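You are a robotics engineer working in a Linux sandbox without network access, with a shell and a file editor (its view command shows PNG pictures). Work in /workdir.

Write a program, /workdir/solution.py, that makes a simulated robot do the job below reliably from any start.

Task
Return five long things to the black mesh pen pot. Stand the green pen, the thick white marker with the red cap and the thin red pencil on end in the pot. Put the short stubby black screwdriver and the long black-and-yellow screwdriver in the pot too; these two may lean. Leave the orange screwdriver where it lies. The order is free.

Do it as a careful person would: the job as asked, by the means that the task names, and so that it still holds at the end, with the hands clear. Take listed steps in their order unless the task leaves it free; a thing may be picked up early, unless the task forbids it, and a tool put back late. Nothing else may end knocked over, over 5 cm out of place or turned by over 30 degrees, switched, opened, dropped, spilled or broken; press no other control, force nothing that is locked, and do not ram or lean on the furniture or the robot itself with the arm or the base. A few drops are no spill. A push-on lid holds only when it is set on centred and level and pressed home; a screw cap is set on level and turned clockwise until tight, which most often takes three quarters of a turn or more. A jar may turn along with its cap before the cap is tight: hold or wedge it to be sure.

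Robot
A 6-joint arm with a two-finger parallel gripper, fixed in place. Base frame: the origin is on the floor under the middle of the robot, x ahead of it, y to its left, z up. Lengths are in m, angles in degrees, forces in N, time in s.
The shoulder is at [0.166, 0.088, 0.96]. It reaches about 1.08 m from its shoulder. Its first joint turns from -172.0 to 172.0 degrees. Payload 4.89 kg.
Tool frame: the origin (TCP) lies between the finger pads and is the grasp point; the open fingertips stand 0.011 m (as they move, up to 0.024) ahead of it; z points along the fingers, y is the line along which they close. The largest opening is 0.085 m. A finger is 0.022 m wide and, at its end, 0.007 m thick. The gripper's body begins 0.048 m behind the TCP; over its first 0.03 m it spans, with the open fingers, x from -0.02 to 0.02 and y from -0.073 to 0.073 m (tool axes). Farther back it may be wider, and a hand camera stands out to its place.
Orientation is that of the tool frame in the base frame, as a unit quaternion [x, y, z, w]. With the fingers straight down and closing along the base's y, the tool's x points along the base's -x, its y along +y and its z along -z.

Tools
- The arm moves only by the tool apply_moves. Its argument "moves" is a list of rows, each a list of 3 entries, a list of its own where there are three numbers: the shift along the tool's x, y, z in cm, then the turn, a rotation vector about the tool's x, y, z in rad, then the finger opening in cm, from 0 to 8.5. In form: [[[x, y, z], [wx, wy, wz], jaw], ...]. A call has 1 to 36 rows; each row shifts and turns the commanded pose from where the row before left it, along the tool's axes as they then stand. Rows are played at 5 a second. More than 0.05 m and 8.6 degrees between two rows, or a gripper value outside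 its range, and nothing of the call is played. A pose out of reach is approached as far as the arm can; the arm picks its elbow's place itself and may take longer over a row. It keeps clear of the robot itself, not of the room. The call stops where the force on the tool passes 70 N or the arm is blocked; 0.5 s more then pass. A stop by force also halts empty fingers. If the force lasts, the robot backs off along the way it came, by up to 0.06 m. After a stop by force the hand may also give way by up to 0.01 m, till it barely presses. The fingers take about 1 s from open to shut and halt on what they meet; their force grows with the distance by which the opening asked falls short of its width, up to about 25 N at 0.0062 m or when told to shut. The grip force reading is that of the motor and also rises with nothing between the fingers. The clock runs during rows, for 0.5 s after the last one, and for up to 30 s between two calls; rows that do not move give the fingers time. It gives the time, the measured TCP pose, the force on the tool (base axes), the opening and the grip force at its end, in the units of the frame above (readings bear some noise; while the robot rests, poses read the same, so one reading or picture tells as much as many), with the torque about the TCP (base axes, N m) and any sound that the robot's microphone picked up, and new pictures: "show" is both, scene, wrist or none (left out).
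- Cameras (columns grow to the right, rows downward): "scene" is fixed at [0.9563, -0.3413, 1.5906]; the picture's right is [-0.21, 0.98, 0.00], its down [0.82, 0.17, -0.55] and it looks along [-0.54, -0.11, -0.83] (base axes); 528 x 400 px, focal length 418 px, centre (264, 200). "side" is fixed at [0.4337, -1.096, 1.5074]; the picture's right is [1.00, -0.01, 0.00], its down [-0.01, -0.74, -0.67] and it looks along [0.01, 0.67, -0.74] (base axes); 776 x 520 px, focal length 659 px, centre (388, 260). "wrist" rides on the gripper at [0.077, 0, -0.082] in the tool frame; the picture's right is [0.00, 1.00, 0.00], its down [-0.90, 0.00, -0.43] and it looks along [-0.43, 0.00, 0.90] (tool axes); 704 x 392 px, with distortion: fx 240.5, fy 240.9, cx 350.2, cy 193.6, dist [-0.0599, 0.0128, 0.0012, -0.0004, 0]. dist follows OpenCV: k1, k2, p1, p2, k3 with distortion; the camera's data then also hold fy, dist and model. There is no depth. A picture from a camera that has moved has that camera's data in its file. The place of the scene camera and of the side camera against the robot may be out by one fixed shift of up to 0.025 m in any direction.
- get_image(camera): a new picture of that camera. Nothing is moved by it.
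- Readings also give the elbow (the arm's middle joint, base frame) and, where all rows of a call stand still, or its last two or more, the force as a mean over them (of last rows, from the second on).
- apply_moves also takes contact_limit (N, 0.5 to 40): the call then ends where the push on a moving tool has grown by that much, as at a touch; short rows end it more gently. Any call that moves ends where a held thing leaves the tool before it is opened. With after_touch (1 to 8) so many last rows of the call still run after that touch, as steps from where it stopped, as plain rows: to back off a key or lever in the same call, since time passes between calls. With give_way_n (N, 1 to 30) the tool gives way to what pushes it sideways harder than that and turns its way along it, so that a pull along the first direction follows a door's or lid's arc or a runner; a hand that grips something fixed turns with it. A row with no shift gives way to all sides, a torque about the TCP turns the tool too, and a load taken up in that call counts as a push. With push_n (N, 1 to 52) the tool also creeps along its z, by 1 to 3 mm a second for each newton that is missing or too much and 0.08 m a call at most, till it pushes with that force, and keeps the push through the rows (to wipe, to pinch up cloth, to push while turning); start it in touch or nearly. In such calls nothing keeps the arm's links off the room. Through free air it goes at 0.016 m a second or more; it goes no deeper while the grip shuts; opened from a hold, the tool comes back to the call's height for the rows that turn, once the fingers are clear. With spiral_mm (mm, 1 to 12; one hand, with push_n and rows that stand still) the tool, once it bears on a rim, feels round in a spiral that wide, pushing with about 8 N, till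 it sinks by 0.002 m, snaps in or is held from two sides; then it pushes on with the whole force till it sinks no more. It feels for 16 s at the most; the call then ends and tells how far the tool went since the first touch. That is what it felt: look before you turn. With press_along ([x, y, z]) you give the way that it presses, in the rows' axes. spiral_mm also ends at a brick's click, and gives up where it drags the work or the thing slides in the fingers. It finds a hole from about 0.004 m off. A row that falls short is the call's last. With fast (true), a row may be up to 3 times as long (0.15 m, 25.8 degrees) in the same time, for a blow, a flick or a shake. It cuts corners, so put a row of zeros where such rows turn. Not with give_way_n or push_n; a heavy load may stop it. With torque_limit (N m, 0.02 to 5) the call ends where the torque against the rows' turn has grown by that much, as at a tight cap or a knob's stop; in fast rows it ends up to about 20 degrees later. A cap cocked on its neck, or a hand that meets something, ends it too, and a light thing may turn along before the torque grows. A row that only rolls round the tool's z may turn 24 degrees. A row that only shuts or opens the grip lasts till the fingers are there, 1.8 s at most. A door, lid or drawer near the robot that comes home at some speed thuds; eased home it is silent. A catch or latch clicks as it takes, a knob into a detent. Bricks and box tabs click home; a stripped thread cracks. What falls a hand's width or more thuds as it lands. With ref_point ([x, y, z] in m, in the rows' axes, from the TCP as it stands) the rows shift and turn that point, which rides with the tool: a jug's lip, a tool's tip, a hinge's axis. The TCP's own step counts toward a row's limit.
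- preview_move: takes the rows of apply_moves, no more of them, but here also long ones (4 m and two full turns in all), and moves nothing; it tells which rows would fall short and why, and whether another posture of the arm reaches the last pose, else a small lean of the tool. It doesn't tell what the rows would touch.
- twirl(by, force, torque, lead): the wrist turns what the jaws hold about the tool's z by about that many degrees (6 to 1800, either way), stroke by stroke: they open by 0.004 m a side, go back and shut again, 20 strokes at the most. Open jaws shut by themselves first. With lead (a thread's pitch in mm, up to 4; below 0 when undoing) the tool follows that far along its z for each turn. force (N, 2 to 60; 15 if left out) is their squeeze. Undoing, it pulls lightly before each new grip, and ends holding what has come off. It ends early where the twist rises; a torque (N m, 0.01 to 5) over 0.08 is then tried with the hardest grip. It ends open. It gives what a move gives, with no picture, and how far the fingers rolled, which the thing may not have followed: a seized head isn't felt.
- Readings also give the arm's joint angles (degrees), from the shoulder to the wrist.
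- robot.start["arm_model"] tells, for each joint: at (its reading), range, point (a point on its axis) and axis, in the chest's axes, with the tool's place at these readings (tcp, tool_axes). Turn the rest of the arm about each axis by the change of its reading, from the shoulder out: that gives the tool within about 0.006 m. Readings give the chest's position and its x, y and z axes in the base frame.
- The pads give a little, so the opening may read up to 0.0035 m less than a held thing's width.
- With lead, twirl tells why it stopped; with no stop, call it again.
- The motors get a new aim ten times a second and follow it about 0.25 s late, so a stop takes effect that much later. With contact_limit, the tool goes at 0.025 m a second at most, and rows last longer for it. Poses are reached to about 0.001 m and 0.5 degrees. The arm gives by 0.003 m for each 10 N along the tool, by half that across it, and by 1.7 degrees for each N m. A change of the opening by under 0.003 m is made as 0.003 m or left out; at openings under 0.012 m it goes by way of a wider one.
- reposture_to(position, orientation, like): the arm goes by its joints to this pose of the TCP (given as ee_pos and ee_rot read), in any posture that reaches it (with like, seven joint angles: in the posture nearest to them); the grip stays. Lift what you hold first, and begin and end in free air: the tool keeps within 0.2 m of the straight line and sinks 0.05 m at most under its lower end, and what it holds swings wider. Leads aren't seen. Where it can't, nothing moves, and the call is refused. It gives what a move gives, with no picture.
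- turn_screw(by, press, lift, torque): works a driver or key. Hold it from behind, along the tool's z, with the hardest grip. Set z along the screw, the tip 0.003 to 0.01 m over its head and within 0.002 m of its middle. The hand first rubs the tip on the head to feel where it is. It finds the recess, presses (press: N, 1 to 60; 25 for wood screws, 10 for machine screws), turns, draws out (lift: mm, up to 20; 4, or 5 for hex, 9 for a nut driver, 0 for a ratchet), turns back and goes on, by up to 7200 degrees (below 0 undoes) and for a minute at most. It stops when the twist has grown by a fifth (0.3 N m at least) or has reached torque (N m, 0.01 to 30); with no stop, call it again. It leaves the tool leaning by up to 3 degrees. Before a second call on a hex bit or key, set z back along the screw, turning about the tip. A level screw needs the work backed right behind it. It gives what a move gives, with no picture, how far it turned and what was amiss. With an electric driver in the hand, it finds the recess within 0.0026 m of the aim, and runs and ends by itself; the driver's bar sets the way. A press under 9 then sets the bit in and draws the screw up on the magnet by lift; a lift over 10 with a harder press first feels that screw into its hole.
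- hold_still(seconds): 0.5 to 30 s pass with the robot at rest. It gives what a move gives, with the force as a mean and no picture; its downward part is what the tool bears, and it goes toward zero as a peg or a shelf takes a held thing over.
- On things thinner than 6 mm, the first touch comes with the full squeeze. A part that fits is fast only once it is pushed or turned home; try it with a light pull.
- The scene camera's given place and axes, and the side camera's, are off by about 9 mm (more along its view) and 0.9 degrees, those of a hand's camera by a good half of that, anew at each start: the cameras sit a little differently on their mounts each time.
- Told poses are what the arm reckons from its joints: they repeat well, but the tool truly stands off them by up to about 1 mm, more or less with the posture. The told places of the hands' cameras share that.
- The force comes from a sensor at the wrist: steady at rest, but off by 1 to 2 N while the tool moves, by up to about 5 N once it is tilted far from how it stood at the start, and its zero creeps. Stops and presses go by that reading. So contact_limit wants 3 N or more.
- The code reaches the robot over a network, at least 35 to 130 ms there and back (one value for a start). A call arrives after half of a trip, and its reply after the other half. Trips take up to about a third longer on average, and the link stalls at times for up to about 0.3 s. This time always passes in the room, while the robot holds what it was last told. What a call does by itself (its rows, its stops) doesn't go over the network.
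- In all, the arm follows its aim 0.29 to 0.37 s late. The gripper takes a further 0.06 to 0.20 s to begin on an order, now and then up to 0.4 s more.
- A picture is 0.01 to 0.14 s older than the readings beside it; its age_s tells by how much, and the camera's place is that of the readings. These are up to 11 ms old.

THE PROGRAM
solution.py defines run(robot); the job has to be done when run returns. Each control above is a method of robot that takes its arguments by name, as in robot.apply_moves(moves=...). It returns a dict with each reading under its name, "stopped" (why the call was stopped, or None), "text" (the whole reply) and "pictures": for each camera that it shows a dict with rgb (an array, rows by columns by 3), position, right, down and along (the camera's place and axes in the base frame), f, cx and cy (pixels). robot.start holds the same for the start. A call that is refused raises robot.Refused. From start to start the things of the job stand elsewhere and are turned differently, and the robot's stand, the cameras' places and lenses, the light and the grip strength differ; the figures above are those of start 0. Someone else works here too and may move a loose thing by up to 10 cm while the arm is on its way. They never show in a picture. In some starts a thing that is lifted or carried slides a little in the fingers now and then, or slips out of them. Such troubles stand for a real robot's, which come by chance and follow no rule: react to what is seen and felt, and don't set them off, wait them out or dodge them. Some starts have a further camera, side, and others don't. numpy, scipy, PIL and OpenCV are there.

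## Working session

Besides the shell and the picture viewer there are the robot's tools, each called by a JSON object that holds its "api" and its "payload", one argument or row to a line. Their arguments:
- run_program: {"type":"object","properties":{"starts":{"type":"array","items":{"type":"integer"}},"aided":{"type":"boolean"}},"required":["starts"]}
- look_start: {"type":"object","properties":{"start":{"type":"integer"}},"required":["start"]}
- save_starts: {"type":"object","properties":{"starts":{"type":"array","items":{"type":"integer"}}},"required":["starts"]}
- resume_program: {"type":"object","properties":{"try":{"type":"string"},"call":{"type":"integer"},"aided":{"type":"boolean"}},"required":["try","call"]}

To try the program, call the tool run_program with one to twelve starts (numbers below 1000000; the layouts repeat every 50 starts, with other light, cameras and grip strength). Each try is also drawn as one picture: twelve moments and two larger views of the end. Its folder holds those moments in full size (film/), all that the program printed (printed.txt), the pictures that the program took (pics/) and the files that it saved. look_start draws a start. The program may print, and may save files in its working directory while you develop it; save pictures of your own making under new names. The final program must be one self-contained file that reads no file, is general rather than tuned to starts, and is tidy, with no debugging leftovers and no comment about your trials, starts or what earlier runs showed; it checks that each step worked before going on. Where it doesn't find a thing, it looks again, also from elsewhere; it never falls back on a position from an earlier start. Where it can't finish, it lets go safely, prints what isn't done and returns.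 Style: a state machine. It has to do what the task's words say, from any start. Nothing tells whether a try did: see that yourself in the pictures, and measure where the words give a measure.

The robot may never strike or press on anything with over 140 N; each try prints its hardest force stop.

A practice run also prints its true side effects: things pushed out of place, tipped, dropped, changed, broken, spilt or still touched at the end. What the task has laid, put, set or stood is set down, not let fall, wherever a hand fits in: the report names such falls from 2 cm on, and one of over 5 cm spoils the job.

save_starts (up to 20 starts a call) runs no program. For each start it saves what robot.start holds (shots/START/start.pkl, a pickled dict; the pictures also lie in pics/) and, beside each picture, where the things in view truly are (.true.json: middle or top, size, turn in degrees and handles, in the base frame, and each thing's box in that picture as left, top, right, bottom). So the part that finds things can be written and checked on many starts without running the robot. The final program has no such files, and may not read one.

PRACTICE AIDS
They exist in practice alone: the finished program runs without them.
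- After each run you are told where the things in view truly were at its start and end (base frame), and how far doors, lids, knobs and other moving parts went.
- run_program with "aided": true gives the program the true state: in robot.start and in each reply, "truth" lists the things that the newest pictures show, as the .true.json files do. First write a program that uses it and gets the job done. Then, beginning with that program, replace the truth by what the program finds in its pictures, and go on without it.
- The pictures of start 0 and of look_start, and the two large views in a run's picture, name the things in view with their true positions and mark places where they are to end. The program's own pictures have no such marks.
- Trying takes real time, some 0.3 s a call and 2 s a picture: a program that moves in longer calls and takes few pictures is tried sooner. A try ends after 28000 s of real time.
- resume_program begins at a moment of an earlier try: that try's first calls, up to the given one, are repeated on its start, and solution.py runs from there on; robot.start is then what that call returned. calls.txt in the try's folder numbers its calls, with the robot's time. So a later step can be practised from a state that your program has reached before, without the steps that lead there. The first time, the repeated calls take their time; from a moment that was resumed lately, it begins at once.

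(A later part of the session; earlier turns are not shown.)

```bash
cd /workdir && cat src/d_arm.py; sed -n '128,230p' src/f_plan.py
```

```text
# ---------------------------------------------------------------- the arm

class Kinematics:
    """Closed-form model of the six-joint arm, elbow up and wrist unflipped."""

    def __init__(self, start):
        model = start["arm_model"]
        chest = np.array(start["chest position"])
        point = np.array(model["point"]) + chest
        axis = np.array(model["axis"])
        side = axis[1]

        def across(v, direction):
            return np.linalg.norm(v - direction * (v @ direction))

        self.base = point[0]
        self.shoulder_offset = (point[1] - point[0]) @ side
        self.wrist_offset = (point[5] - point[0]) @ side
        self.upper_arm = across(point[3] - point[1], side)
        self.forearm = across(point[4] - point[3], side)
        self.wrist = across(point[6] - point[5], axis[6])
        self.hand = (np.array(model["tcp"]) + chest - point[5]) @ axis[6]
        self.limits = np.delete(np.array(model["range"]), 2, axis=0) * DEG

    def joints(self, pose):
        """Joint angles for a pose, or None if it is out of reach or near a limit."""
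        z = pose.R[:, 2]
        centre = pose.p - self.hand * z - self.base
        radius = math.hypot(centre[0], centre[1])
        if radius < self.wrist_offset + 0.1:
            return None
        q1 = bearing(centre) - math.asin(self.wrist_offset / radius)
        out, side = heading(q1), heading(q1 + math.pi / 2)
        link = unit(np.cross(z, side))
        target = centre - self.wrist * link
        r, h = target @ out, target[2]
        bend = (r * r + h * h - self.upper_arm ** 2 - self.forearm ** 2) / (2 * self.upper_arm * self.forearm)
        if abs(bend) > 0.985 or abs(z @ side) > 0.94:
            return None
        q3 = math.acos(bend)
        q2 = math.atan2(r, h) - math.atan2(self.forearm * math.sin(q3), self.upper_arm + self.forearm * bend)
        q = np.array([q1, q2, q3, q2 + q3 - math.atan2(-link[2], link @ out), math.acos(z @ side),
                      math.atan2(link @ pose.R[:, 1], -link @ pose.R[:, 0])])
        inside = np.all(q > self.limits[:, 0] + DEG) and np.all(q < self.limits[:, 1] - DEG)
        return q if inside else None

    def forward(self, q):
        """The tool's pose, and the arm's links as rows of (x, y, z, radius)."""
        out, side = heading(q[0]), heading(q[0] + math.pi / 2)
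        elbow = self.base + self.upper_arm * (math.sin(q[1]) * out + math.cos(q[1]) * UP)
        wrist = elbow + self.forearm * (math.sin(q[1] + q[2]) * out + math.cos(q[1] + q[2]) * UP)
        pitch = q[1] + q[2] - q[3]
        link = math.cos(pitch) * out - math.sin(pitch) * UP
        z = math.cos(q[4]) * side + math.sin(q[4]) * np.cross(side, link)
        x = -math.cos(q[5]) * link - math.sin(q[5]) * np.cross(z, link)
        knuckle = wrist + self.wrist_offset * side
        centre = knuckle + self.wrist * link
        balls = [elbow + self.shoulder_offset * side, *np.linspace(elbow, wrist, 9)[:-1],
                 wrist - 0.02 * side, wrist + 0.06 * side, knuckle - 0.02 * link, knuckle + 0.05 * link,
                 centre - 0.02 * z, centre + 0.03 * z, centre + 0.07 * z]
        radii = [0.065] * 3 + [0.05] * 6 + [0.058] * 5 + [0.048] * 2
        return Pose(centre + self.hand * z, axes_from(z, x)), np.column_stack([balls, radii])


class Trouble(Exception):
    """A step didn't go as planned."""


class FellShort(Trouble):
    """The arm didn't get to where it was sent, though nothing stopped it."""


class Arm:
    """Plays paths of tool poses on the robot and keeps its latest readings."""

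    def __init__(self, robot):
        self.robot = robot
        self.kin = Kinematics(robot.start)
        self.opening = WIDE_OPEN
        self.held = None  # what is in the fingers, in the tool frame
        self.read(robot.start)

    def read(self, reply):
        self.pose = Pose(np.array(reply["ee_pos"]), Rotation.from_quat(reply["ee_rot"]).as_matrix())
        self.gap = reply["finger_gap"]
        self.q = np.delete(np.array(reply["joint angles"]), 2) * DEG

    def load(self):
        """Spheres of the hand and of what it holds, in the tool frame."""
        if self.held is None:
            return hand_spheres(self.opening)
        return np.vstack([hand_spheres(self.gap), self.held.spheres()])

    def follow(self, path, touch=None):
        """One row for each pose of the path. With touch, in N, it ends at a push that hard and returns True."""
        options = {"contact_limit": touch} if touch else {}
        for first in range(0, len(path), 36):
            rows, last = [], self.pose
            for pose in path[first:first + 36]:
                rows.append([(last.local(pose.p) * 100).tolist(), turn_between(last.R, pose.R).tolist(),
                             self.opening * 100])
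                last = pose
            reply = self.robot.apply_moves(moves=rows, **options)
            self.read(reply)
            if touch and "as much as was asked" in (reply["stopped"] or ""):
                return True
            if reply["stopped"]:
                raise Trouble(reply["stopped"])
            if self.held is not None and self.gap < 2 * MM:
                raise Trouble("the fingers are empty")
            distance, angle = self.pose.apart(last)
            if distance > 0.012 or angle > 5 * DEG:
                raise FellShort("the arm fell short of where it was sent")
        return False

    def straight(self, goal, step=0.025, touch=None):
        distance, angle = self.pose.apart(goal)
        count = max(1, math.ceil(distance / step), math.ceil(angle / (200 * step * DEG)))
        return self.follow([self.pose.towards(goal, (i + 1) / count) for i in range(count)], touch)

    def set_opening(self, opening):
        self.opening = min(opening, WIDE_OPEN)
        self.read(self.robot.apply_moves(moves=[[[0, 0, 0], [0, 0, 0], self.opening * 100]]))


    for margin, (_, spot, way), (tilt, towards), twist in itertools.product((4 * MM, MM), pushes, tilts, range(8)):
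        R = axes_from(math.sin(tilt) * heading(towards) - math.cos(tilt) * UP, heading(bearing(way) + twist * 45 * DEG))
        tips = np.append(spot[:2], room.bench + 2 * TIP_CLEARANCE + FINGER_HALF_WIDTH * math.sin(tilt))
        first, middle, last = (Pose(tips + reach * way - fingertip_reach(0) * R[:, 2], R)
                               for reach in np.linspace(-0.022, NUDGE - 0.01, 3))
        if clear(first, margin) and clear(middle, margin, rod.kind) and clear(last, margin, rod.kind):
            return first, last
    return None


@dataclass
class Slot:
    """A way to stand the held thing in the pot: straight down, leaning out at the end unless its foot is broad."""
    radius: float
    angle: float
    hand: float  # the bearing along which the hand reaches in

    def pose(self, pot, held, end, height):
        """The tool's pose with the thing's foot this far above the pot's bottom."""
        kind, out = held.kind, heading(self.angle)
        spare = POT_BORE - RIM_BERTH - self.radius - float(kind.radius(end * (kind.half - POT_HEIGHT + POT_FLOOR)))
        lean = 0 if kind.radius(end * kind.half) > 8 * MM else math.atan2(spare, POT_HEIGHT - POT_FLOOR)
        lean *= np.interp(height, [0, 0.04], [1, 0])
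        girth = float(kind.radius(end * (kind.half - 0.01)))
        entry = min(self.radius, max(POT_BORE - girth - max(0.014, 1.2 * girth), 0))
        foot = pot + np.interp(height, [0.055, 0.09], [self.radius, entry]) * out + (POT_FLOOR + height) * UP
        return pose_holding(held, end * kind.half, foot, -end * (math.cos(lean) * UP + math.sin(lean) * out),
                            heading(self.hand + math.pi / 2))


def plan_slot(room, held, grip, gap, blocked):
    """The slot nearest to the thing's own that leaves room for it and for the hand. Slots in blocked have failed."""
    kind = held.kind
    ahead = bearing(room.pot - room.kin.base) - 8 * DEG
    best, lowest = None, math.inf
    for swivel, inward, hand in sorted(itertools.product(range(-180, 180, 15), (0, 6), (0, -20, 20, -40, 40, -60, 60)),
                                       key=lambda option: abs(option[0]) + abs(option[2])):
        slot = Slot((kind.slot[0] - inward) * MM, ahead + (kind.slot[1] + swivel) * DEG, ahead + hand * DEG)
        cost = abs(swivel) / 20 + inward / 3 + abs(hand) / 30
        cost += sum(8 * max(0, 1 - np.linalg.norm(slot.radius * heading(slot.angle) - foot) / 0.02) for foot in blocked)
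        if cost >= lowest:
            continue
        poses = [slot.pose(room.pot, held, grip.end, height) for height in (0, 0.02, 0.04, 0.055, 0.075, 0.095)]
        top = room.above(poses[2], np.vstack([hand_spheres(gap), held.spheres()]))
        back = backed_off(poses[0])
        if not all(room.arm_fits(pose) for pose in (poses[0], poses[2], top)):
            continue
        hand_room = [place_spheres(hand_spheres(gap + 0.008), pose)
                     for pose in poses + [poses[0].towards(back, 0.5), back]]
        rim_gap = min(room.pot_gap(spheres, True) for spheres in hand_room)
        hand_gap = min(room.things_gap(spheres, kind) for spheres in hand_room)
        rod_gap = min(room.things_gap(held.moved(pose).spheres(), kind) for pose in poses)
        cost += (2 * max(0, 4 * MM - rim_gap) + max(0, 5 * MM - hand_gap) + max(0, 4 * MM - rod_gap)) / MM
        if cost < lowest and rim_gap > 0 and hand_gap > -5 * MM:
            best, lowest = slot, cost
    return best


def plan_regrip(room, rod, tried):
    """A grip on the top of a thing that stands in the pot, with the pose for it; None if there is no room.

    It shuns the poses that have been tried.
    """
    kind, end = rod.kind, -int(np.sign(rod.axis[2]))
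    flat = kind.lying((0, 0), 0, 4 * MM)
    options = []
    for slant, inset, angle in itertools.product((45, 55, 65, 75), (26, 20, 14), range(0, 360, 15)):
        grip = Grip(kind, end, -end * (kind.half - inset * MM), slant * DEG, True)
        held = flat.seen_from(grip.pose(flat, 0))
        pose = pose_holding(held, 0, rod.centre, rod.axis, heading(angle * DEG))
        back = backed_off(pose)
        path = [pose, pose.towards(back, 0.5), *(back.shifted(rise * UP) for rise in (0, 0.02, 0.04, 0.07, RAISED))]
        drawn = drawn_along(pose, rod)
        top = room.above(drawn, np.vstack([hand_spheres(grip.width), held.spheres()]))
        if all(room.arm_fits(step) for step in (pose, back, path[-1], drawn, top)):
            gap = min(room.hand_gap(step, grip.opening, kind, True) for step in path)
            repeats = sum(distance < 0.02 and swivel < 30 * DEG for distance, swivel in map(pose.apart, tried))
            options += [(min(gap / MM, 6) + inset / 5 - slant / 15 - 3 * repeats, grip, pose)] if gap > MM else []
    for _, grip, pose in sorted(options, key=lambda option: -option[0])[:12]:
        if plan_slot(room, rod.seen_from(pose), grip, grip.width, []):
            return grip, pose
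    return None


def backed_off(pose):
    return pose.shifted(-0.045 * pose.R[:, 2])


def drawn_along(pose, rod):
    """The pose that has a potted thing drawn out along itself and a little off the rim."""
    return pose.shifted(POT_HEIGHT * (np.sign(rod.axis[2]) * rod.axis + 0.15 * UP))
```

```bash
cd /workdir && ls && ls src && cat src/*.py > solution.py && python3 dev/lint.py; wc -l solution.py; grep -n -i "truth\|trace\|open(" solution.py | head -20
```

```text
dev
pics
runs
shots
solution.py
src
start0
a_head.py
b_things.py
b_things2.py
c_view.py
c_view2.py
c_view3.py
d_arm.py
e_room.py
f_plan.py
g_eyes.py
h_job.py
unused ['__init__']
1840 lines
1839 solution.py
```

```bash
cd /workdir && sed -n 1,520p solution.py
```

```text
"""Return five long things to the mesh pen pot.

Each thing is taken near one end with the hand tilted along it, swung upright,
lowered into its own part of the pot till it touches the bottom, and let go.
All places come from the cameras: the things are modelled as bodies of
revolution with coloured bands, and the pot as two wire rings.

Lengths are in metres and angles in radians unless a name says otherwise.
"""
import contextlib
import copy
import itertools
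import math
from dataclasses import dataclass

import cv2
import numpy as np
from scipy.optimize import least_squares
from scipy.spatial.transform import Rotation

MM = 0.001
DEG = math.pi / 180
UP = np.array([0.0, 0.0, 1.0])


# ---------------------------------------------------------------- geometry

def unit(v):
    v = np.asarray(v, float)
    return v / np.maximum(np.linalg.norm(v, axis=-1, keepdims=True), 1e-12)


def heading(angle):
    """Level unit vector(s) at this angle from the base's x axis."""
    angle = np.asarray(angle, float)
    return np.stack([np.cos(angle), np.sin(angle), np.zeros_like(angle)], -1)


def bearing(v):
    return math.atan2(v[1], v[0])


def turn(rotvec):
    return Rotation.from_rotvec(rotvec).as_matrix()


def turn_between(a, b):
    """Rotation vector, in the axes of a, that takes orientation a to b."""
    return Rotation.from_matrix(a.T @ b).as_rotvec()


def axes_from(z, x):
    """Orientation with this z axis and an x axis as near as can be to x."""
    z = unit(z)
    x = unit(x - z * (x @ z))
    return np.column_stack([x, np.cross(z, x), z])


@dataclass
class Pose:
    p: np.ndarray
    R: np.ndarray

    def apply(self, points):
        return np.asarray(points) @ self.R.T + self.p

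    def local(self, points):
        return (np.asarray(points) - self.p) @ self.R

    def shifted(self, shift):
        return Pose(self.p + shift, self.R)

    def towards(self, other, share):
        return Pose(self.p + share * (other.p - self.p), self.R @ turn(share * turn_between(self.R, other.R)))

    def apart(self, other):
        return np.linalg.norm(other.p - self.p), np.linalg.norm(turn_between(self.R, other.R))


# ---------------------------------------------------------------- the things

LIGHT, RED, GREEN, YELLOW, TINT, WARM = range(6)

BENCH_HEIGHT = 0.75  # nominal; measured at the start
BENCH_DOUBT = 3 * MM
POT_HEIGHT = 0.098
POT_RADIUS = 0.040
POT_BORE = 0.0375
POT_FLOOR = 0.003


@dataclass(frozen=True)
class Kind:
    """A long thing. Its figures are in mm and degrees; places run along its axis from its middle."""
    name: str
    outline: tuple  # (place, radius)
    bands: tuple  # (from, to, colour)
    rest: float  # height of its middle when it lies
    pitch: float  # slope of its axis when it lies
    balance: float  # place to hold it at when it is only moved
    grips: tuple  # (end that goes into the pot first, place of the fingertips)
    slants: tuple  # slopes of the fingers as they take it, best first
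    slot: tuple  # its foot in the pot: distance from the middle, and bearing as seen from the robot

    @property
    def half(self):
        return self.outline[-1][0] * MM

    def radius(self, place):
        return np.interp(np.asarray(place) / MM, *zip(*self.outline)) * MM

    def lying_axis(self, angle):
        return math.cos(self.pitch * DEG) * heading(angle) + math.sin(self.pitch * DEG) * UP

    def lying(self, spot, angle, bench):
        return Rod(self, np.array([spot[0], spot[1], bench + self.rest * MM]), self.lying_axis(angle))


STUBBY = Kind("stubby screwdriver",
              outline=((-47.5, 11), (-44, 15.3), (-38, 17.2), (-22, 16.7), (-8, 13), (0, 13.6), (3.9, 10), (4, 3),
                       (41, 3), (47.5, 1)),
              bands=(),
              rest=14.5, pitch=-8.5, balance=-26, grips=((-1, 27),), slants=(35, 40, 30), slot=(17.5, 18))
MARKER = Kind("marker",
              outline=((-67.5, 8.5), (18, 8.7), (20, 9.3), (62, 9.2), (67.5, 5)),
              bands=((-67.5, -62, RED), (-62, 18, LIGHT), (20, 67, RED)),
              rest=9.2, pitch=0, balance=0, grips=((-1, 44),), slants=(45, 55, 65), slot=(22, -78))
PEN = Kind("pen",
           outline=((-71, 2.4), (-64.1, 2.4), (-64, 4), (-60, 5), (54, 4.8), (71, 0.8)),
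           bands=((-64, -14, GREEN), (-12, 19, GREEN)),
           rest=5.0, pitch=0, balance=0, grips=((-1, 40), (1, -42)), slants=(45, 55, 65), slot=(14, -135))
PENCIL = Kind("pencil",
              outline=((-87, 3.6), (71, 3.9), (87, 0.8)),
              bands=((-87, -78, LIGHT), (-65.5, 71, RED), (72.5, 84, LIGHT)),
              rest=3.8, pitch=0, balance=0, grips=((-1, 50), (1, -50)), slants=(45, 55, 65), slot=(16, 118))
DRIVER = Kind("long screwdriver",
              outline=((-109, 7), (-105, 13), (-97, 16.5), (-52, 16), (-26, 12.6), (-8, 13.6), (-0.6, 9), (-0.5, 2.6),
                       (109, 2.6)),
              bands=((-109, -91.5, YELLOW), (-25.5, -0.5, YELLOW)),
              rest=12.8, pitch=-3.3, balance=-45, grips=((1, -52),), slants=(45, 55, 65, 75), slot=(10, 175))
KINDS = (STUBBY, MARKER, PEN, PENCIL, DRIVER)  # shortest first, so the hand always works above the rest
STANDING = (MARKER, PEN, PENCIL)


@dataclass
class Rod:
    """Where a long thing is, and how well the pictures bore that out."""
    kind: Kind
    centre: np.ndarray
    axis: np.ndarray
    score: float = 0.0

    def at(self, place):
        return self.centre + np.asarray(place)[..., None] * self.axis

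    def spheres(self):
        places = np.linspace(-self.kind.half, self.kind.half, 25)
        radii = np.minimum(self.kind.radius(places), np.maximum(self.kind.half - abs(places), 2 * MM))
        return np.column_stack([self.at(places), radii])

    def moved(self, pose):
        return Rod(self.kind, pose.apply(self.centre), pose.R @ self.axis, self.score)

    def seen_from(self, pose):
        return Rod(self.kind, pose.local(self.centre), self.axis @ pose.R, self.score)

    def apart(self, other):
        """The larger of the distances between their like ends."""
        ends = np.array([-1, 1]) * self.kind.half
        return float(np.linalg.norm(self.at(ends) - other.at(ends), axis=1).max())

    def overlap(self, other):
        """The share of its length that, seen from above, lies within the other."""
        mine, theirs = self.spheres(), other.spheres()
        off = np.linalg.norm(mine[:, None, :2] - theirs[:, :2], axis=2) - theirs[:, 3]
        return float(np.mean(off.min(axis=1) < 3 * MM))

    def lean(self):
        return math.acos(min(abs(self.axis[2]), 1))


# ---------------------------------------------------------------- the hand

FINGER_HALF_WIDTH = 0.011
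WIDE_OPEN = 0.085


def fingertip_reach(gap):
    """How far the fingertips stand ahead of the TCP; they move on an arc."""
    return math.sqrt(0.0575 ** 2 - (gap / 2 - 0.0057) ** 2) - 0.0333


def hand_spheres(gap):
    """Fingers, gripper body and camera as rows of (x, y, z, radius) in the tool frame."""
    tip, half = fingertip_reach(gap), gap / 2
    finger = [(0.007, half + 0.004, tip - back, 0.004) for back in (0.004, 0.011, 0.018, 0.026)]
    finger += [(0.007, half + out, tip - back, 0.0065)
               for out, back in ((0.008, 0.032), (0.016, 0.041), (0.025, 0.051))]
    finger += [(0.012, half + 0.007, tip - 0.047, 0.008), (0.006, half / 2 + 0.041, -0.048, 0.012),
               (0.006, 0.058, -0.068, 0.014), (0.006, 0.05, -0.088, 0.016), (0.008, 0.02, -0.06, 0.014)]
    rows = [(sx * x, sy * y, z, r) for x, y, z, r in finger for sx in (-1, 1) for sy in (-1, 1)]
    rows += [(0, 0, -0.1, 0.042), (0, 0, -0.135, 0.045), (0.08, 0, -0.09, 0.026), (0.055, 0, -0.105, 0.02)]
    return np.array(rows)


def hand_outline(gap, tool):
    """Corner points of convex solids that hold the parts of the hand in the hand camera's sight."""
    tip, half = fingertip_reach(gap), gap / 2
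    parts = [[(0.0125, half - 0.001, tip + 0.002), (0.0125, half + 0.011, tip + 0.002),
              (0.0125, half - 0.001, tip - 0.04), (0.0125, half + 0.016, tip - 0.04)],
             [(0.016, half - 0.001, tip - 0.033), (0.016, half + 0.033, tip - 0.041),
              (0.022, half - 0.001, tip - 0.05), (0.022, 0.004, -0.075), (0.022, 0.078, -0.062)],
             [(0.03, 0, -0.062), (0.03, 0.045, -0.062), (0.03, 0, -0.075), (0.03, 0.045, -0.075)]]
    return [tool.apply([(sx * x, sy * y, z) for x, y, z in part for sx in (-1, 1)])
            for part in parts for sy in (-1, 1)]


# ---------------------------------------------------------------- pictures

FINE = 1.2  # pixels either side of an edge at which a finished fit is judged


def balanced(rgb):
    """The picture without its colour cast; most of what it shows is grey."""
    pixels = rgb[::4, ::4].reshape(-1, 3) + 1.0
    cast = np.median(pixels / pixels.mean(axis=1, keepdims=True), axis=0)
    return np.minimum(rgb * (cast.max() / cast), 255).astype(np.float32)


def colour_maps(rgb):
    """Per pixel: log brightness, how red, green and yellow it is, how coloured at all, and how warm a grey."""
    image = cv2.GaussianBlur(balanced(rgb), (0, 0), 0.7)
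    r, g, b = cv2.split(image)
    top = image.max(axis=2) + 15
    green = (g - np.maximum(r, b)) * np.clip(1 + (g - 230) / 16, 1, 2.5)  # in strong light these two bleach
    yellow = np.minimum(r, g) - b + np.clip(np.minimum(r, g) - 200, 0, 25)
    colours = [r - g - np.maximum(g - b, 0), green, np.minimum(yellow, 2.2 * yellow - 3.4 * abs(r - g)),
               0.8 * top - 12 - image.min(axis=2)]
    warmth = cv2.GaussianBlur(np.log((r + 12) / (b + 12)), (0, 0), 0.8)
    return cv2.merge([np.log(image.mean(axis=2) + 12)] + [np.maximum(c / top - 0.04, 0) for c in colours] + [warmth])


class View:
    """One picture, with its camera. For the hand camera, tool and gap say how the hand stood."""

    def __init__(self, picture, tool=None, gap=None):
        self.told = Pose(np.array(picture["position"]),
                         np.column_stack([picture["right"], picture["down"], picture["along"]]))
        self.camera = self.told
        self.tool = tool
        self.earlier = None  # an older view from the same place
        self.focal = np.array([picture["f"], picture.get("fy", picture["f"])])
        self.middle = np.array([picture["cx"], picture["cy"]])
        self.dist = np.array(picture.get("dist", np.zeros(5)), float)
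        self.maps = colour_maps(picture["rgb"])
        self.clear = np.zeros(self.maps.shape[:2], np.float32)
        self.clear[2:-2, 2:-2] = 1
        if tool is not None:
            self.cover(hand_outline(gap, tool))

    def mount(self, error):
        """Correct the camera's told place by a shift and a turn along its own axes."""
        self.camera = Pose(self.told.apply(error[:3]), self.told.R @ turn(error[3:6]))
        return self

    def cover(self, solids):
        """Mark what these convex solids hide."""
        for corners in solids:
            pixels = self.project(corners)
            pixels = pixels[pixels[:, 0] > -900].astype(np.int32)
            if len(pixels):
                cv2.fillConvexPoly(self.clear, cv2.convexHull(pixels), 0)

    def without(self, *rods, solids=()):
        """This view with these things and convex solids masked."""
        view = copy.copy(self)
        view.clear = self.clear.copy()
        view.cover(solids)
        for balls in map(Rod.spheres, rods):
            rings = balls[:, None, :3] + (balls[:, None, 3:] + MM) * heading(np.arange(8) * 45 * DEG) @ self.camera.R.T
            view.cover(np.concatenate([rings[:-1], rings[1:]], axis=1))
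        return view

    def project(self, points):
        local = self.camera.local(points).astype(np.float32)
        depth = np.maximum(local[..., 2], 1e-4)
        x, y = local[..., 0] / depth, local[..., 1] / depth
        k1, k2, p1, p2, k3 = self.dist.tolist()
        r2 = np.minimum(x * x + y * y, 9)
        radial = 1 + r2 * (k1 + r2 * (k2 + r2 * k3))
        pixels = np.stack([x * radial + 2 * p1 * x * y + p2 * (r2 + 2 * x * x),
                           y * radial + 2 * p2 * x * y + p1 * (r2 + 2 * y * y)], -1)
        pixels = (pixels * self.focal + self.middle).astype(np.float32)
        pixels[r2 >= 9] = -1000
        return pixels

    def rays(self, pixels):
        """Directions, in the camera's axes, that these pixels look along."""
        matrix = np.array([[self.focal[0], 0, self.middle[0]], [0, self.focal[1], self.middle[1]], [0, 0, 1]])
        flat = cv2.undistortPointsIter(np.asarray(pixels, float).reshape(-1, 1, 2), matrix, self.dist, None, None,
                                       (cv2.TERM_CRITERIA_COUNT, 20, 0))[:, 0]
        return np.column_stack([flat, np.ones(len(flat))])

    def on_level(self, rays, height):
        rays = rays @ self.camera.R.T
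        return self.camera.p + rays * ((height - self.camera.p[2]) / np.minimum(rays[:, 2:], -0.05))

    def sample(self, points):
        """The colour maps at a two-dimensional array of points, and whether each is in sight."""
        pixels = self.project(points)
        return (cv2.remap(self.maps, pixels, None, cv2.INTER_LINEAR, borderMode=cv2.BORDER_REPLICATE),
                cv2.remap(self.clear, pixels, None, cv2.INTER_NEAREST))

    def sample_round(self, centres, axes, points):
        """The same for points given round each of many axes: along it, towards the camera and sideways."""
        side = unit(np.cross(axes, self.camera.p - centres))
        return self.sample(centres[:, None] + points @ np.stack([axes, np.cross(side, axes), side], axis=1))

    def pixel_size(self, point):
        return np.linalg.norm(point - self.camera.p, axis=-1) / self.focal[0]

    def sees(self, points):
        """The share of these points that is in sight."""
        return float(self.sample(np.atleast_2d(points)[None])[1].mean())


def level_grid(low, high, height, cell):
    x, y = np.meshgrid(np.arange(low[0], high[0], cell), np.arange(low[1], high[1], cell))
    return np.stack([x, y, np.full_like(x, height)], -1)


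def best_views(views, points, count):
    """The views that show these points best: near, from above and unhidden."""
    middle = np.mean(points, axis=0)

    def worth(view):
        steep = max(unit(view.camera.p - middle)[2], 0.3)
        return view.sees(points) ** 2 * steep / view.pixel_size(middle)

    return [view for view in sorted(views, key=worth, reverse=True)[:count] if view.sees(points) > 0.3]


def soft(x, scale):
    return x / np.sqrt(x * x + scale * scale)


def peaks(scores, count, apart):
    """Cells of the highest scores, no two within so many cells."""
    scores, found = scores.copy(), []
    for _ in range(count):
        row, column = np.unravel_index(np.argmax(scores), scores.shape)
        found.append((row, column))
        cv2.circle(scores, (int(column), int(row)), apart, -1.0, -1)
    return found


def climb(score, size, tries=160):
    """Cross-entropy search, from a spread of 1 round zero. score takes rows of offsets and a reach in pixels."""
    random = np.random.default_rng(0)
    mean, root = np.zeros(size), np.eye(size)
    best = mean
    for reach in (3, 3, 3, 2, 2, 1.5, FINE, FINE, FINE):
        draws = mean + random.standard_normal((tries, size)) @ root.T
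        draws[0], draws[1] = mean, best
        order = np.argsort(-score(draws, reach))[:tries // 8]
        best, mean = draws[order[0]], draws[order].mean(axis=0)
        root = np.linalg.cholesky(np.cov(draws[order].T) + 0.15 * root @ root.T)
    return best


# ---------------------------------------------------------------- finding the long things

EDGE_SCALE = np.array([0.2, 0.15, 0.12, 0.1], np.float32)


class Probes:
    """Where to test a picture for a thing.

    Pairs of points lie either side of its outline and of the borders of its bands. A plain edge counts by how much
    sharper it is than what lies just outside it, and any colour but its own counts against the thing.
    Points are given along the axis, towards the camera and sideways.
    """

    def __init__(self, kind, crosswise=1.0):
        rows = []  # point, step along, step sideways, room inside, bulge, map, signed, weight
        crest = []  # point, and the share of each map that may show there

        def colour_at(place):
            return next((colour for low, high, colour in kind.bands if low <= place / MM <= high), None)

        def pair(point, step, room, colour, weight, bulge=0.0):
            rows.append((*point, *step, room, bulge, colour or LIGHT, colour is not None, weight))

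        for place in np.arange(-kind.half + 3 * MM, kind.half - MM, 4 * MM):
            r, colour = float(kind.radius(place)), colour_at(place)
            if abs(kind.radius(place + MM) - kind.radius(place - MM)) < 2 * MM:
                for side in (-1, 1):
                    pair((place, 0, side * r), (0, side), r, colour, 0.25 if kind.bands and colour is None else 1)
            if colour != LIGHT and colour == colour_at(place - 3 * MM) == colour_at(place + 3 * MM):
                crest.append((place, r, 0, *(3.0 * (index == colour) for index in range(WARM + 1))))
        for low, high, colour in kind.bands:
            for place, way in ((low * MM, -1), (high * MM, 1)):
                r = float(kind.radius(place - way * 0.5 * MM))
                for angle in (-0.6, 0, 0.6) if kind.half - abs(place) > 2 * MM else ():
                    pair((place, r * math.cos(angle), r * math.sin(angle)), (way, 0), (high - low) * MM / 2, colour,
                         1.5 * crosswise)
        for way in (-1, 1):
            end = way * kind.half
            r = float(kind.radius(end))
            for angle in (-0.8, -0.3, 0.3, 0.8) if r > 3 * MM else (0,):
                pair((end, 0, r * math.sin(angle)), (way, 0), 4 * MM, colour_at(end - way * 2 * MM), crosswise,
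                     -way * r * math.cos(angle))
        table = np.array(rows, float)
        self.at, self.room, self.bulge = table[:, :3], table[:, 5], np.outer(table[:, 6], [0, 1, 0])
        self.way = np.column_stack([table[:, 3], np.zeros(len(table)), table[:, 4]])
        self.map, self.signed, self.weight = table[:, 7].astype(int), table[:, 8] > 0, table[:, 9]
        self.crest, self.allowed = np.split(np.array(crest), [3], axis=1)

    def score(self, views, centres, axes, reach):
        """For many poses at once: from about 0 on a bare bench to about 1 on the thing itself."""
        count, scale = len(self.at), EDGE_SCALE[self.map]
        index = np.arange(count)
        total = seen = stain = 0
        for view in views:
            step = reach * max(float(view.pixel_size(centres[0])), MM)
            at = self.at + np.sign(axes[0] @ (view.camera.p - centres[0])) * self.bulge
            values, clear = view.sample_round(centres, axes, np.vstack(
                [at - self.way * np.minimum(step, self.room)[:, None], at + self.way * step, at + 3 * self.way * step,
                 self.crest]))
            inside, outside, beyond = (values[:, index + part * count, self.map] for part in range(3))
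            change = soft(inside - outside, scale)
            broadside = np.linalg.norm(np.cross(axes, unit(view.camera.p - centres)), axis=1, keepdims=True)
            both = clear[:, :count] * clear[:, count:2 * count] * np.minimum(2 * broadside, 1) ** 2
            sharpness = 1.5 * (abs(change) - abs(soft(outside - beyond, scale)))
            total = total + both * np.where(self.signed, change, sharpness)
            seen = seen + both
            crest = values[:, 3 * count:]
            foreign = np.maximum(crest[..., TINT] - (crest * self.allowed).sum(axis=2), 0)
            stain = stain + (clear[:, 3 * count:] * soft(foreign, 0.15)).mean(axis=1) / len(views)
        return (total / np.maximum(seen, 1)) @ self.weight / self.weight.sum() - 0.6 * stain


class PlainLikeness:
    """Tells the stubby screwdriver, which has no colour, from a bench as dark as itself.

    Its handle has to show as a smooth, rounded body of a warmer grey with a sharp outline, and its shaft as a thin
    ridge that, unlike a cord, doesn't run on.
    """

    def __init__(self, kind):
        self.outline = Probes(kind, 2)
        s, w = (a.ravel() * MM for a in np.meshgrid(np.arange(-61, 18, 3), np.arange(-24, 25, 3)))
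        handle = (s > -kind.half - 2 * MM) & (kind.radius(s) > np.maximum(abs(w), 5 * MM))
        keep = handle | (s < 0) | (abs(w) > 4 * MM)
        self.patch = np.column_stack([s, np.zeros_like(s), w])[keep]
        self.trend = np.linalg.qr(self.patch + [0, 1, 0])[0]
        self.on_handle = handle[keep]
        self.silhouette = unit(self.flat(1.0 * self.on_handle))
        self.line = np.r_[-72:-52:4, -40:0:4, 9:45:3, 54:71:4][:, None] * [MM, 0, 0]
        self.on_shaft = (self.line[:, 0] > 0) & (self.line[:, 0] < kind.half)
        places = np.arange(-42, 2, 4) * MM
        self.flanks = [np.column_stack([places, 0 * places, side * (kind.radius(places) - 1.5 * MM)])
                       for side in (-1, 0, 1)]

    def flat(self, values):
        return values - values @ self.trend @ self.trend.T

    def score(self, views, centres, axes, reach):
        total = seen = 0
        for view in views:
            pixel = float(view.pixel_size(centres[0]))
            beside = np.array([0, 0, 2.5 * MM + reach * pixel])
            parts = [self.line - beside, self.line, self.line + beside, *self.flanks, self.patch]
            values, clear = view.sample_round(centres, axes, np.vstack(parts))
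            cuts = np.cumsum([len(part) for part in parts])[:-1]
            left, line, right, near, crest, far, patch = np.split(values, cuts, axis=1)
            ridge = soft(np.maximum(abs(2 * line - left - right) - abs(left - right), 0)[..., LIGHT], 0.3)
            grey = clear[:, cuts[-1]:] * (patch[..., TINT] < 0.15)
            usual = (grey * patch[..., WARM]).sum(axis=1, keepdims=True) / (grey.sum(axis=1, keepdims=True) + 1e-3)
            warmth = self.flat(grey * (patch[..., WARM] - usual))
            glow = warmth.std(axis=1)
            cues = [warmth @ self.silhouette / np.hypot(glow, 0.008) / math.sqrt(len(self.patch)), glow,
                    soft((crest - (near + far) / 2)[..., LIGHT], 0.2).mean(axis=1),
                    ridge[:, self.on_shaft].mean(axis=1), ridge[:, ~self.on_shaft].mean(axis=1),
                    (patch[:, self.on_handle, TINT] > 0.05).mean(axis=1),
                    crest[..., LIGHT].mean(axis=1) - np.median(patch[:, ~self.on_handle, LIGHT], axis=1),
                    abs(np.diff(crest[..., LIGHT])).mean(axis=1),
                    self.outline.score([view], centres, axes, reach)]
            broadside = 1.05 - (axes @ unit(view.camera.p - centres[0])) ** 2
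            weight = clear[:, :cuts[-1]].mean(axis=1) ** 6 * broadside ** 2 * MM / pixel
            total, seen = total + weight * np.array(cues), seen + weight
        warm, glow, rounded, shaft, cord, tint, pale, rough, sharp = total / (seen + 0.03)
        faults = np.maximum([3 * (glow - 0.06), 1.5 * (tint - 0.03), 0.6 * (pale - 0.8), 1.5 * (rough - 0.13)], 0)
        return 0.15 * warm + 0.2 * (rounded + shaft) + 0.5 * (sharp - cord) - faults.sum(axis=0)


PROBES = {kind: Probes(kind) for kind in KINDS}
ON_BENCH = {**PROBES, STUBBY: PlainLikeness(STUBBY)}


def fit_rod(rod, views, judge, pivot, shifts, turns, pull=0.0):
    """The pose near this one that fits the pictures best.

    The rod may shift along the given vectors, and turn about its pivot by the given rotation vectors; their
    lengths are the doubts. pull is what it costs to stray that far.
    """
    def poses(offsets):
        axes = unit(rod.axis + np.cross(offsets[:, len(shifts):] @ turns, rod.axis))
        return rod.at(pivot) + offsets[:, :len(shifts)] @ shifts - pivot * axes, axes

    def score(offsets, reach):
        return judge.score(views, *poses(offsets), reach) - pull * (offsets ** 2).sum(axis=1)

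    centres, axes = poses(climb(score, len(shifts) + len(turns))[None])
    return Rod(rod.kind, centres[0], axes[0], float(judge.score(views, centres, axes, FINE)[0]))


def fit_lying(rod, views):
    views = best_views(views, rod.spheres()[:, :3], 4)
    if not views:
```

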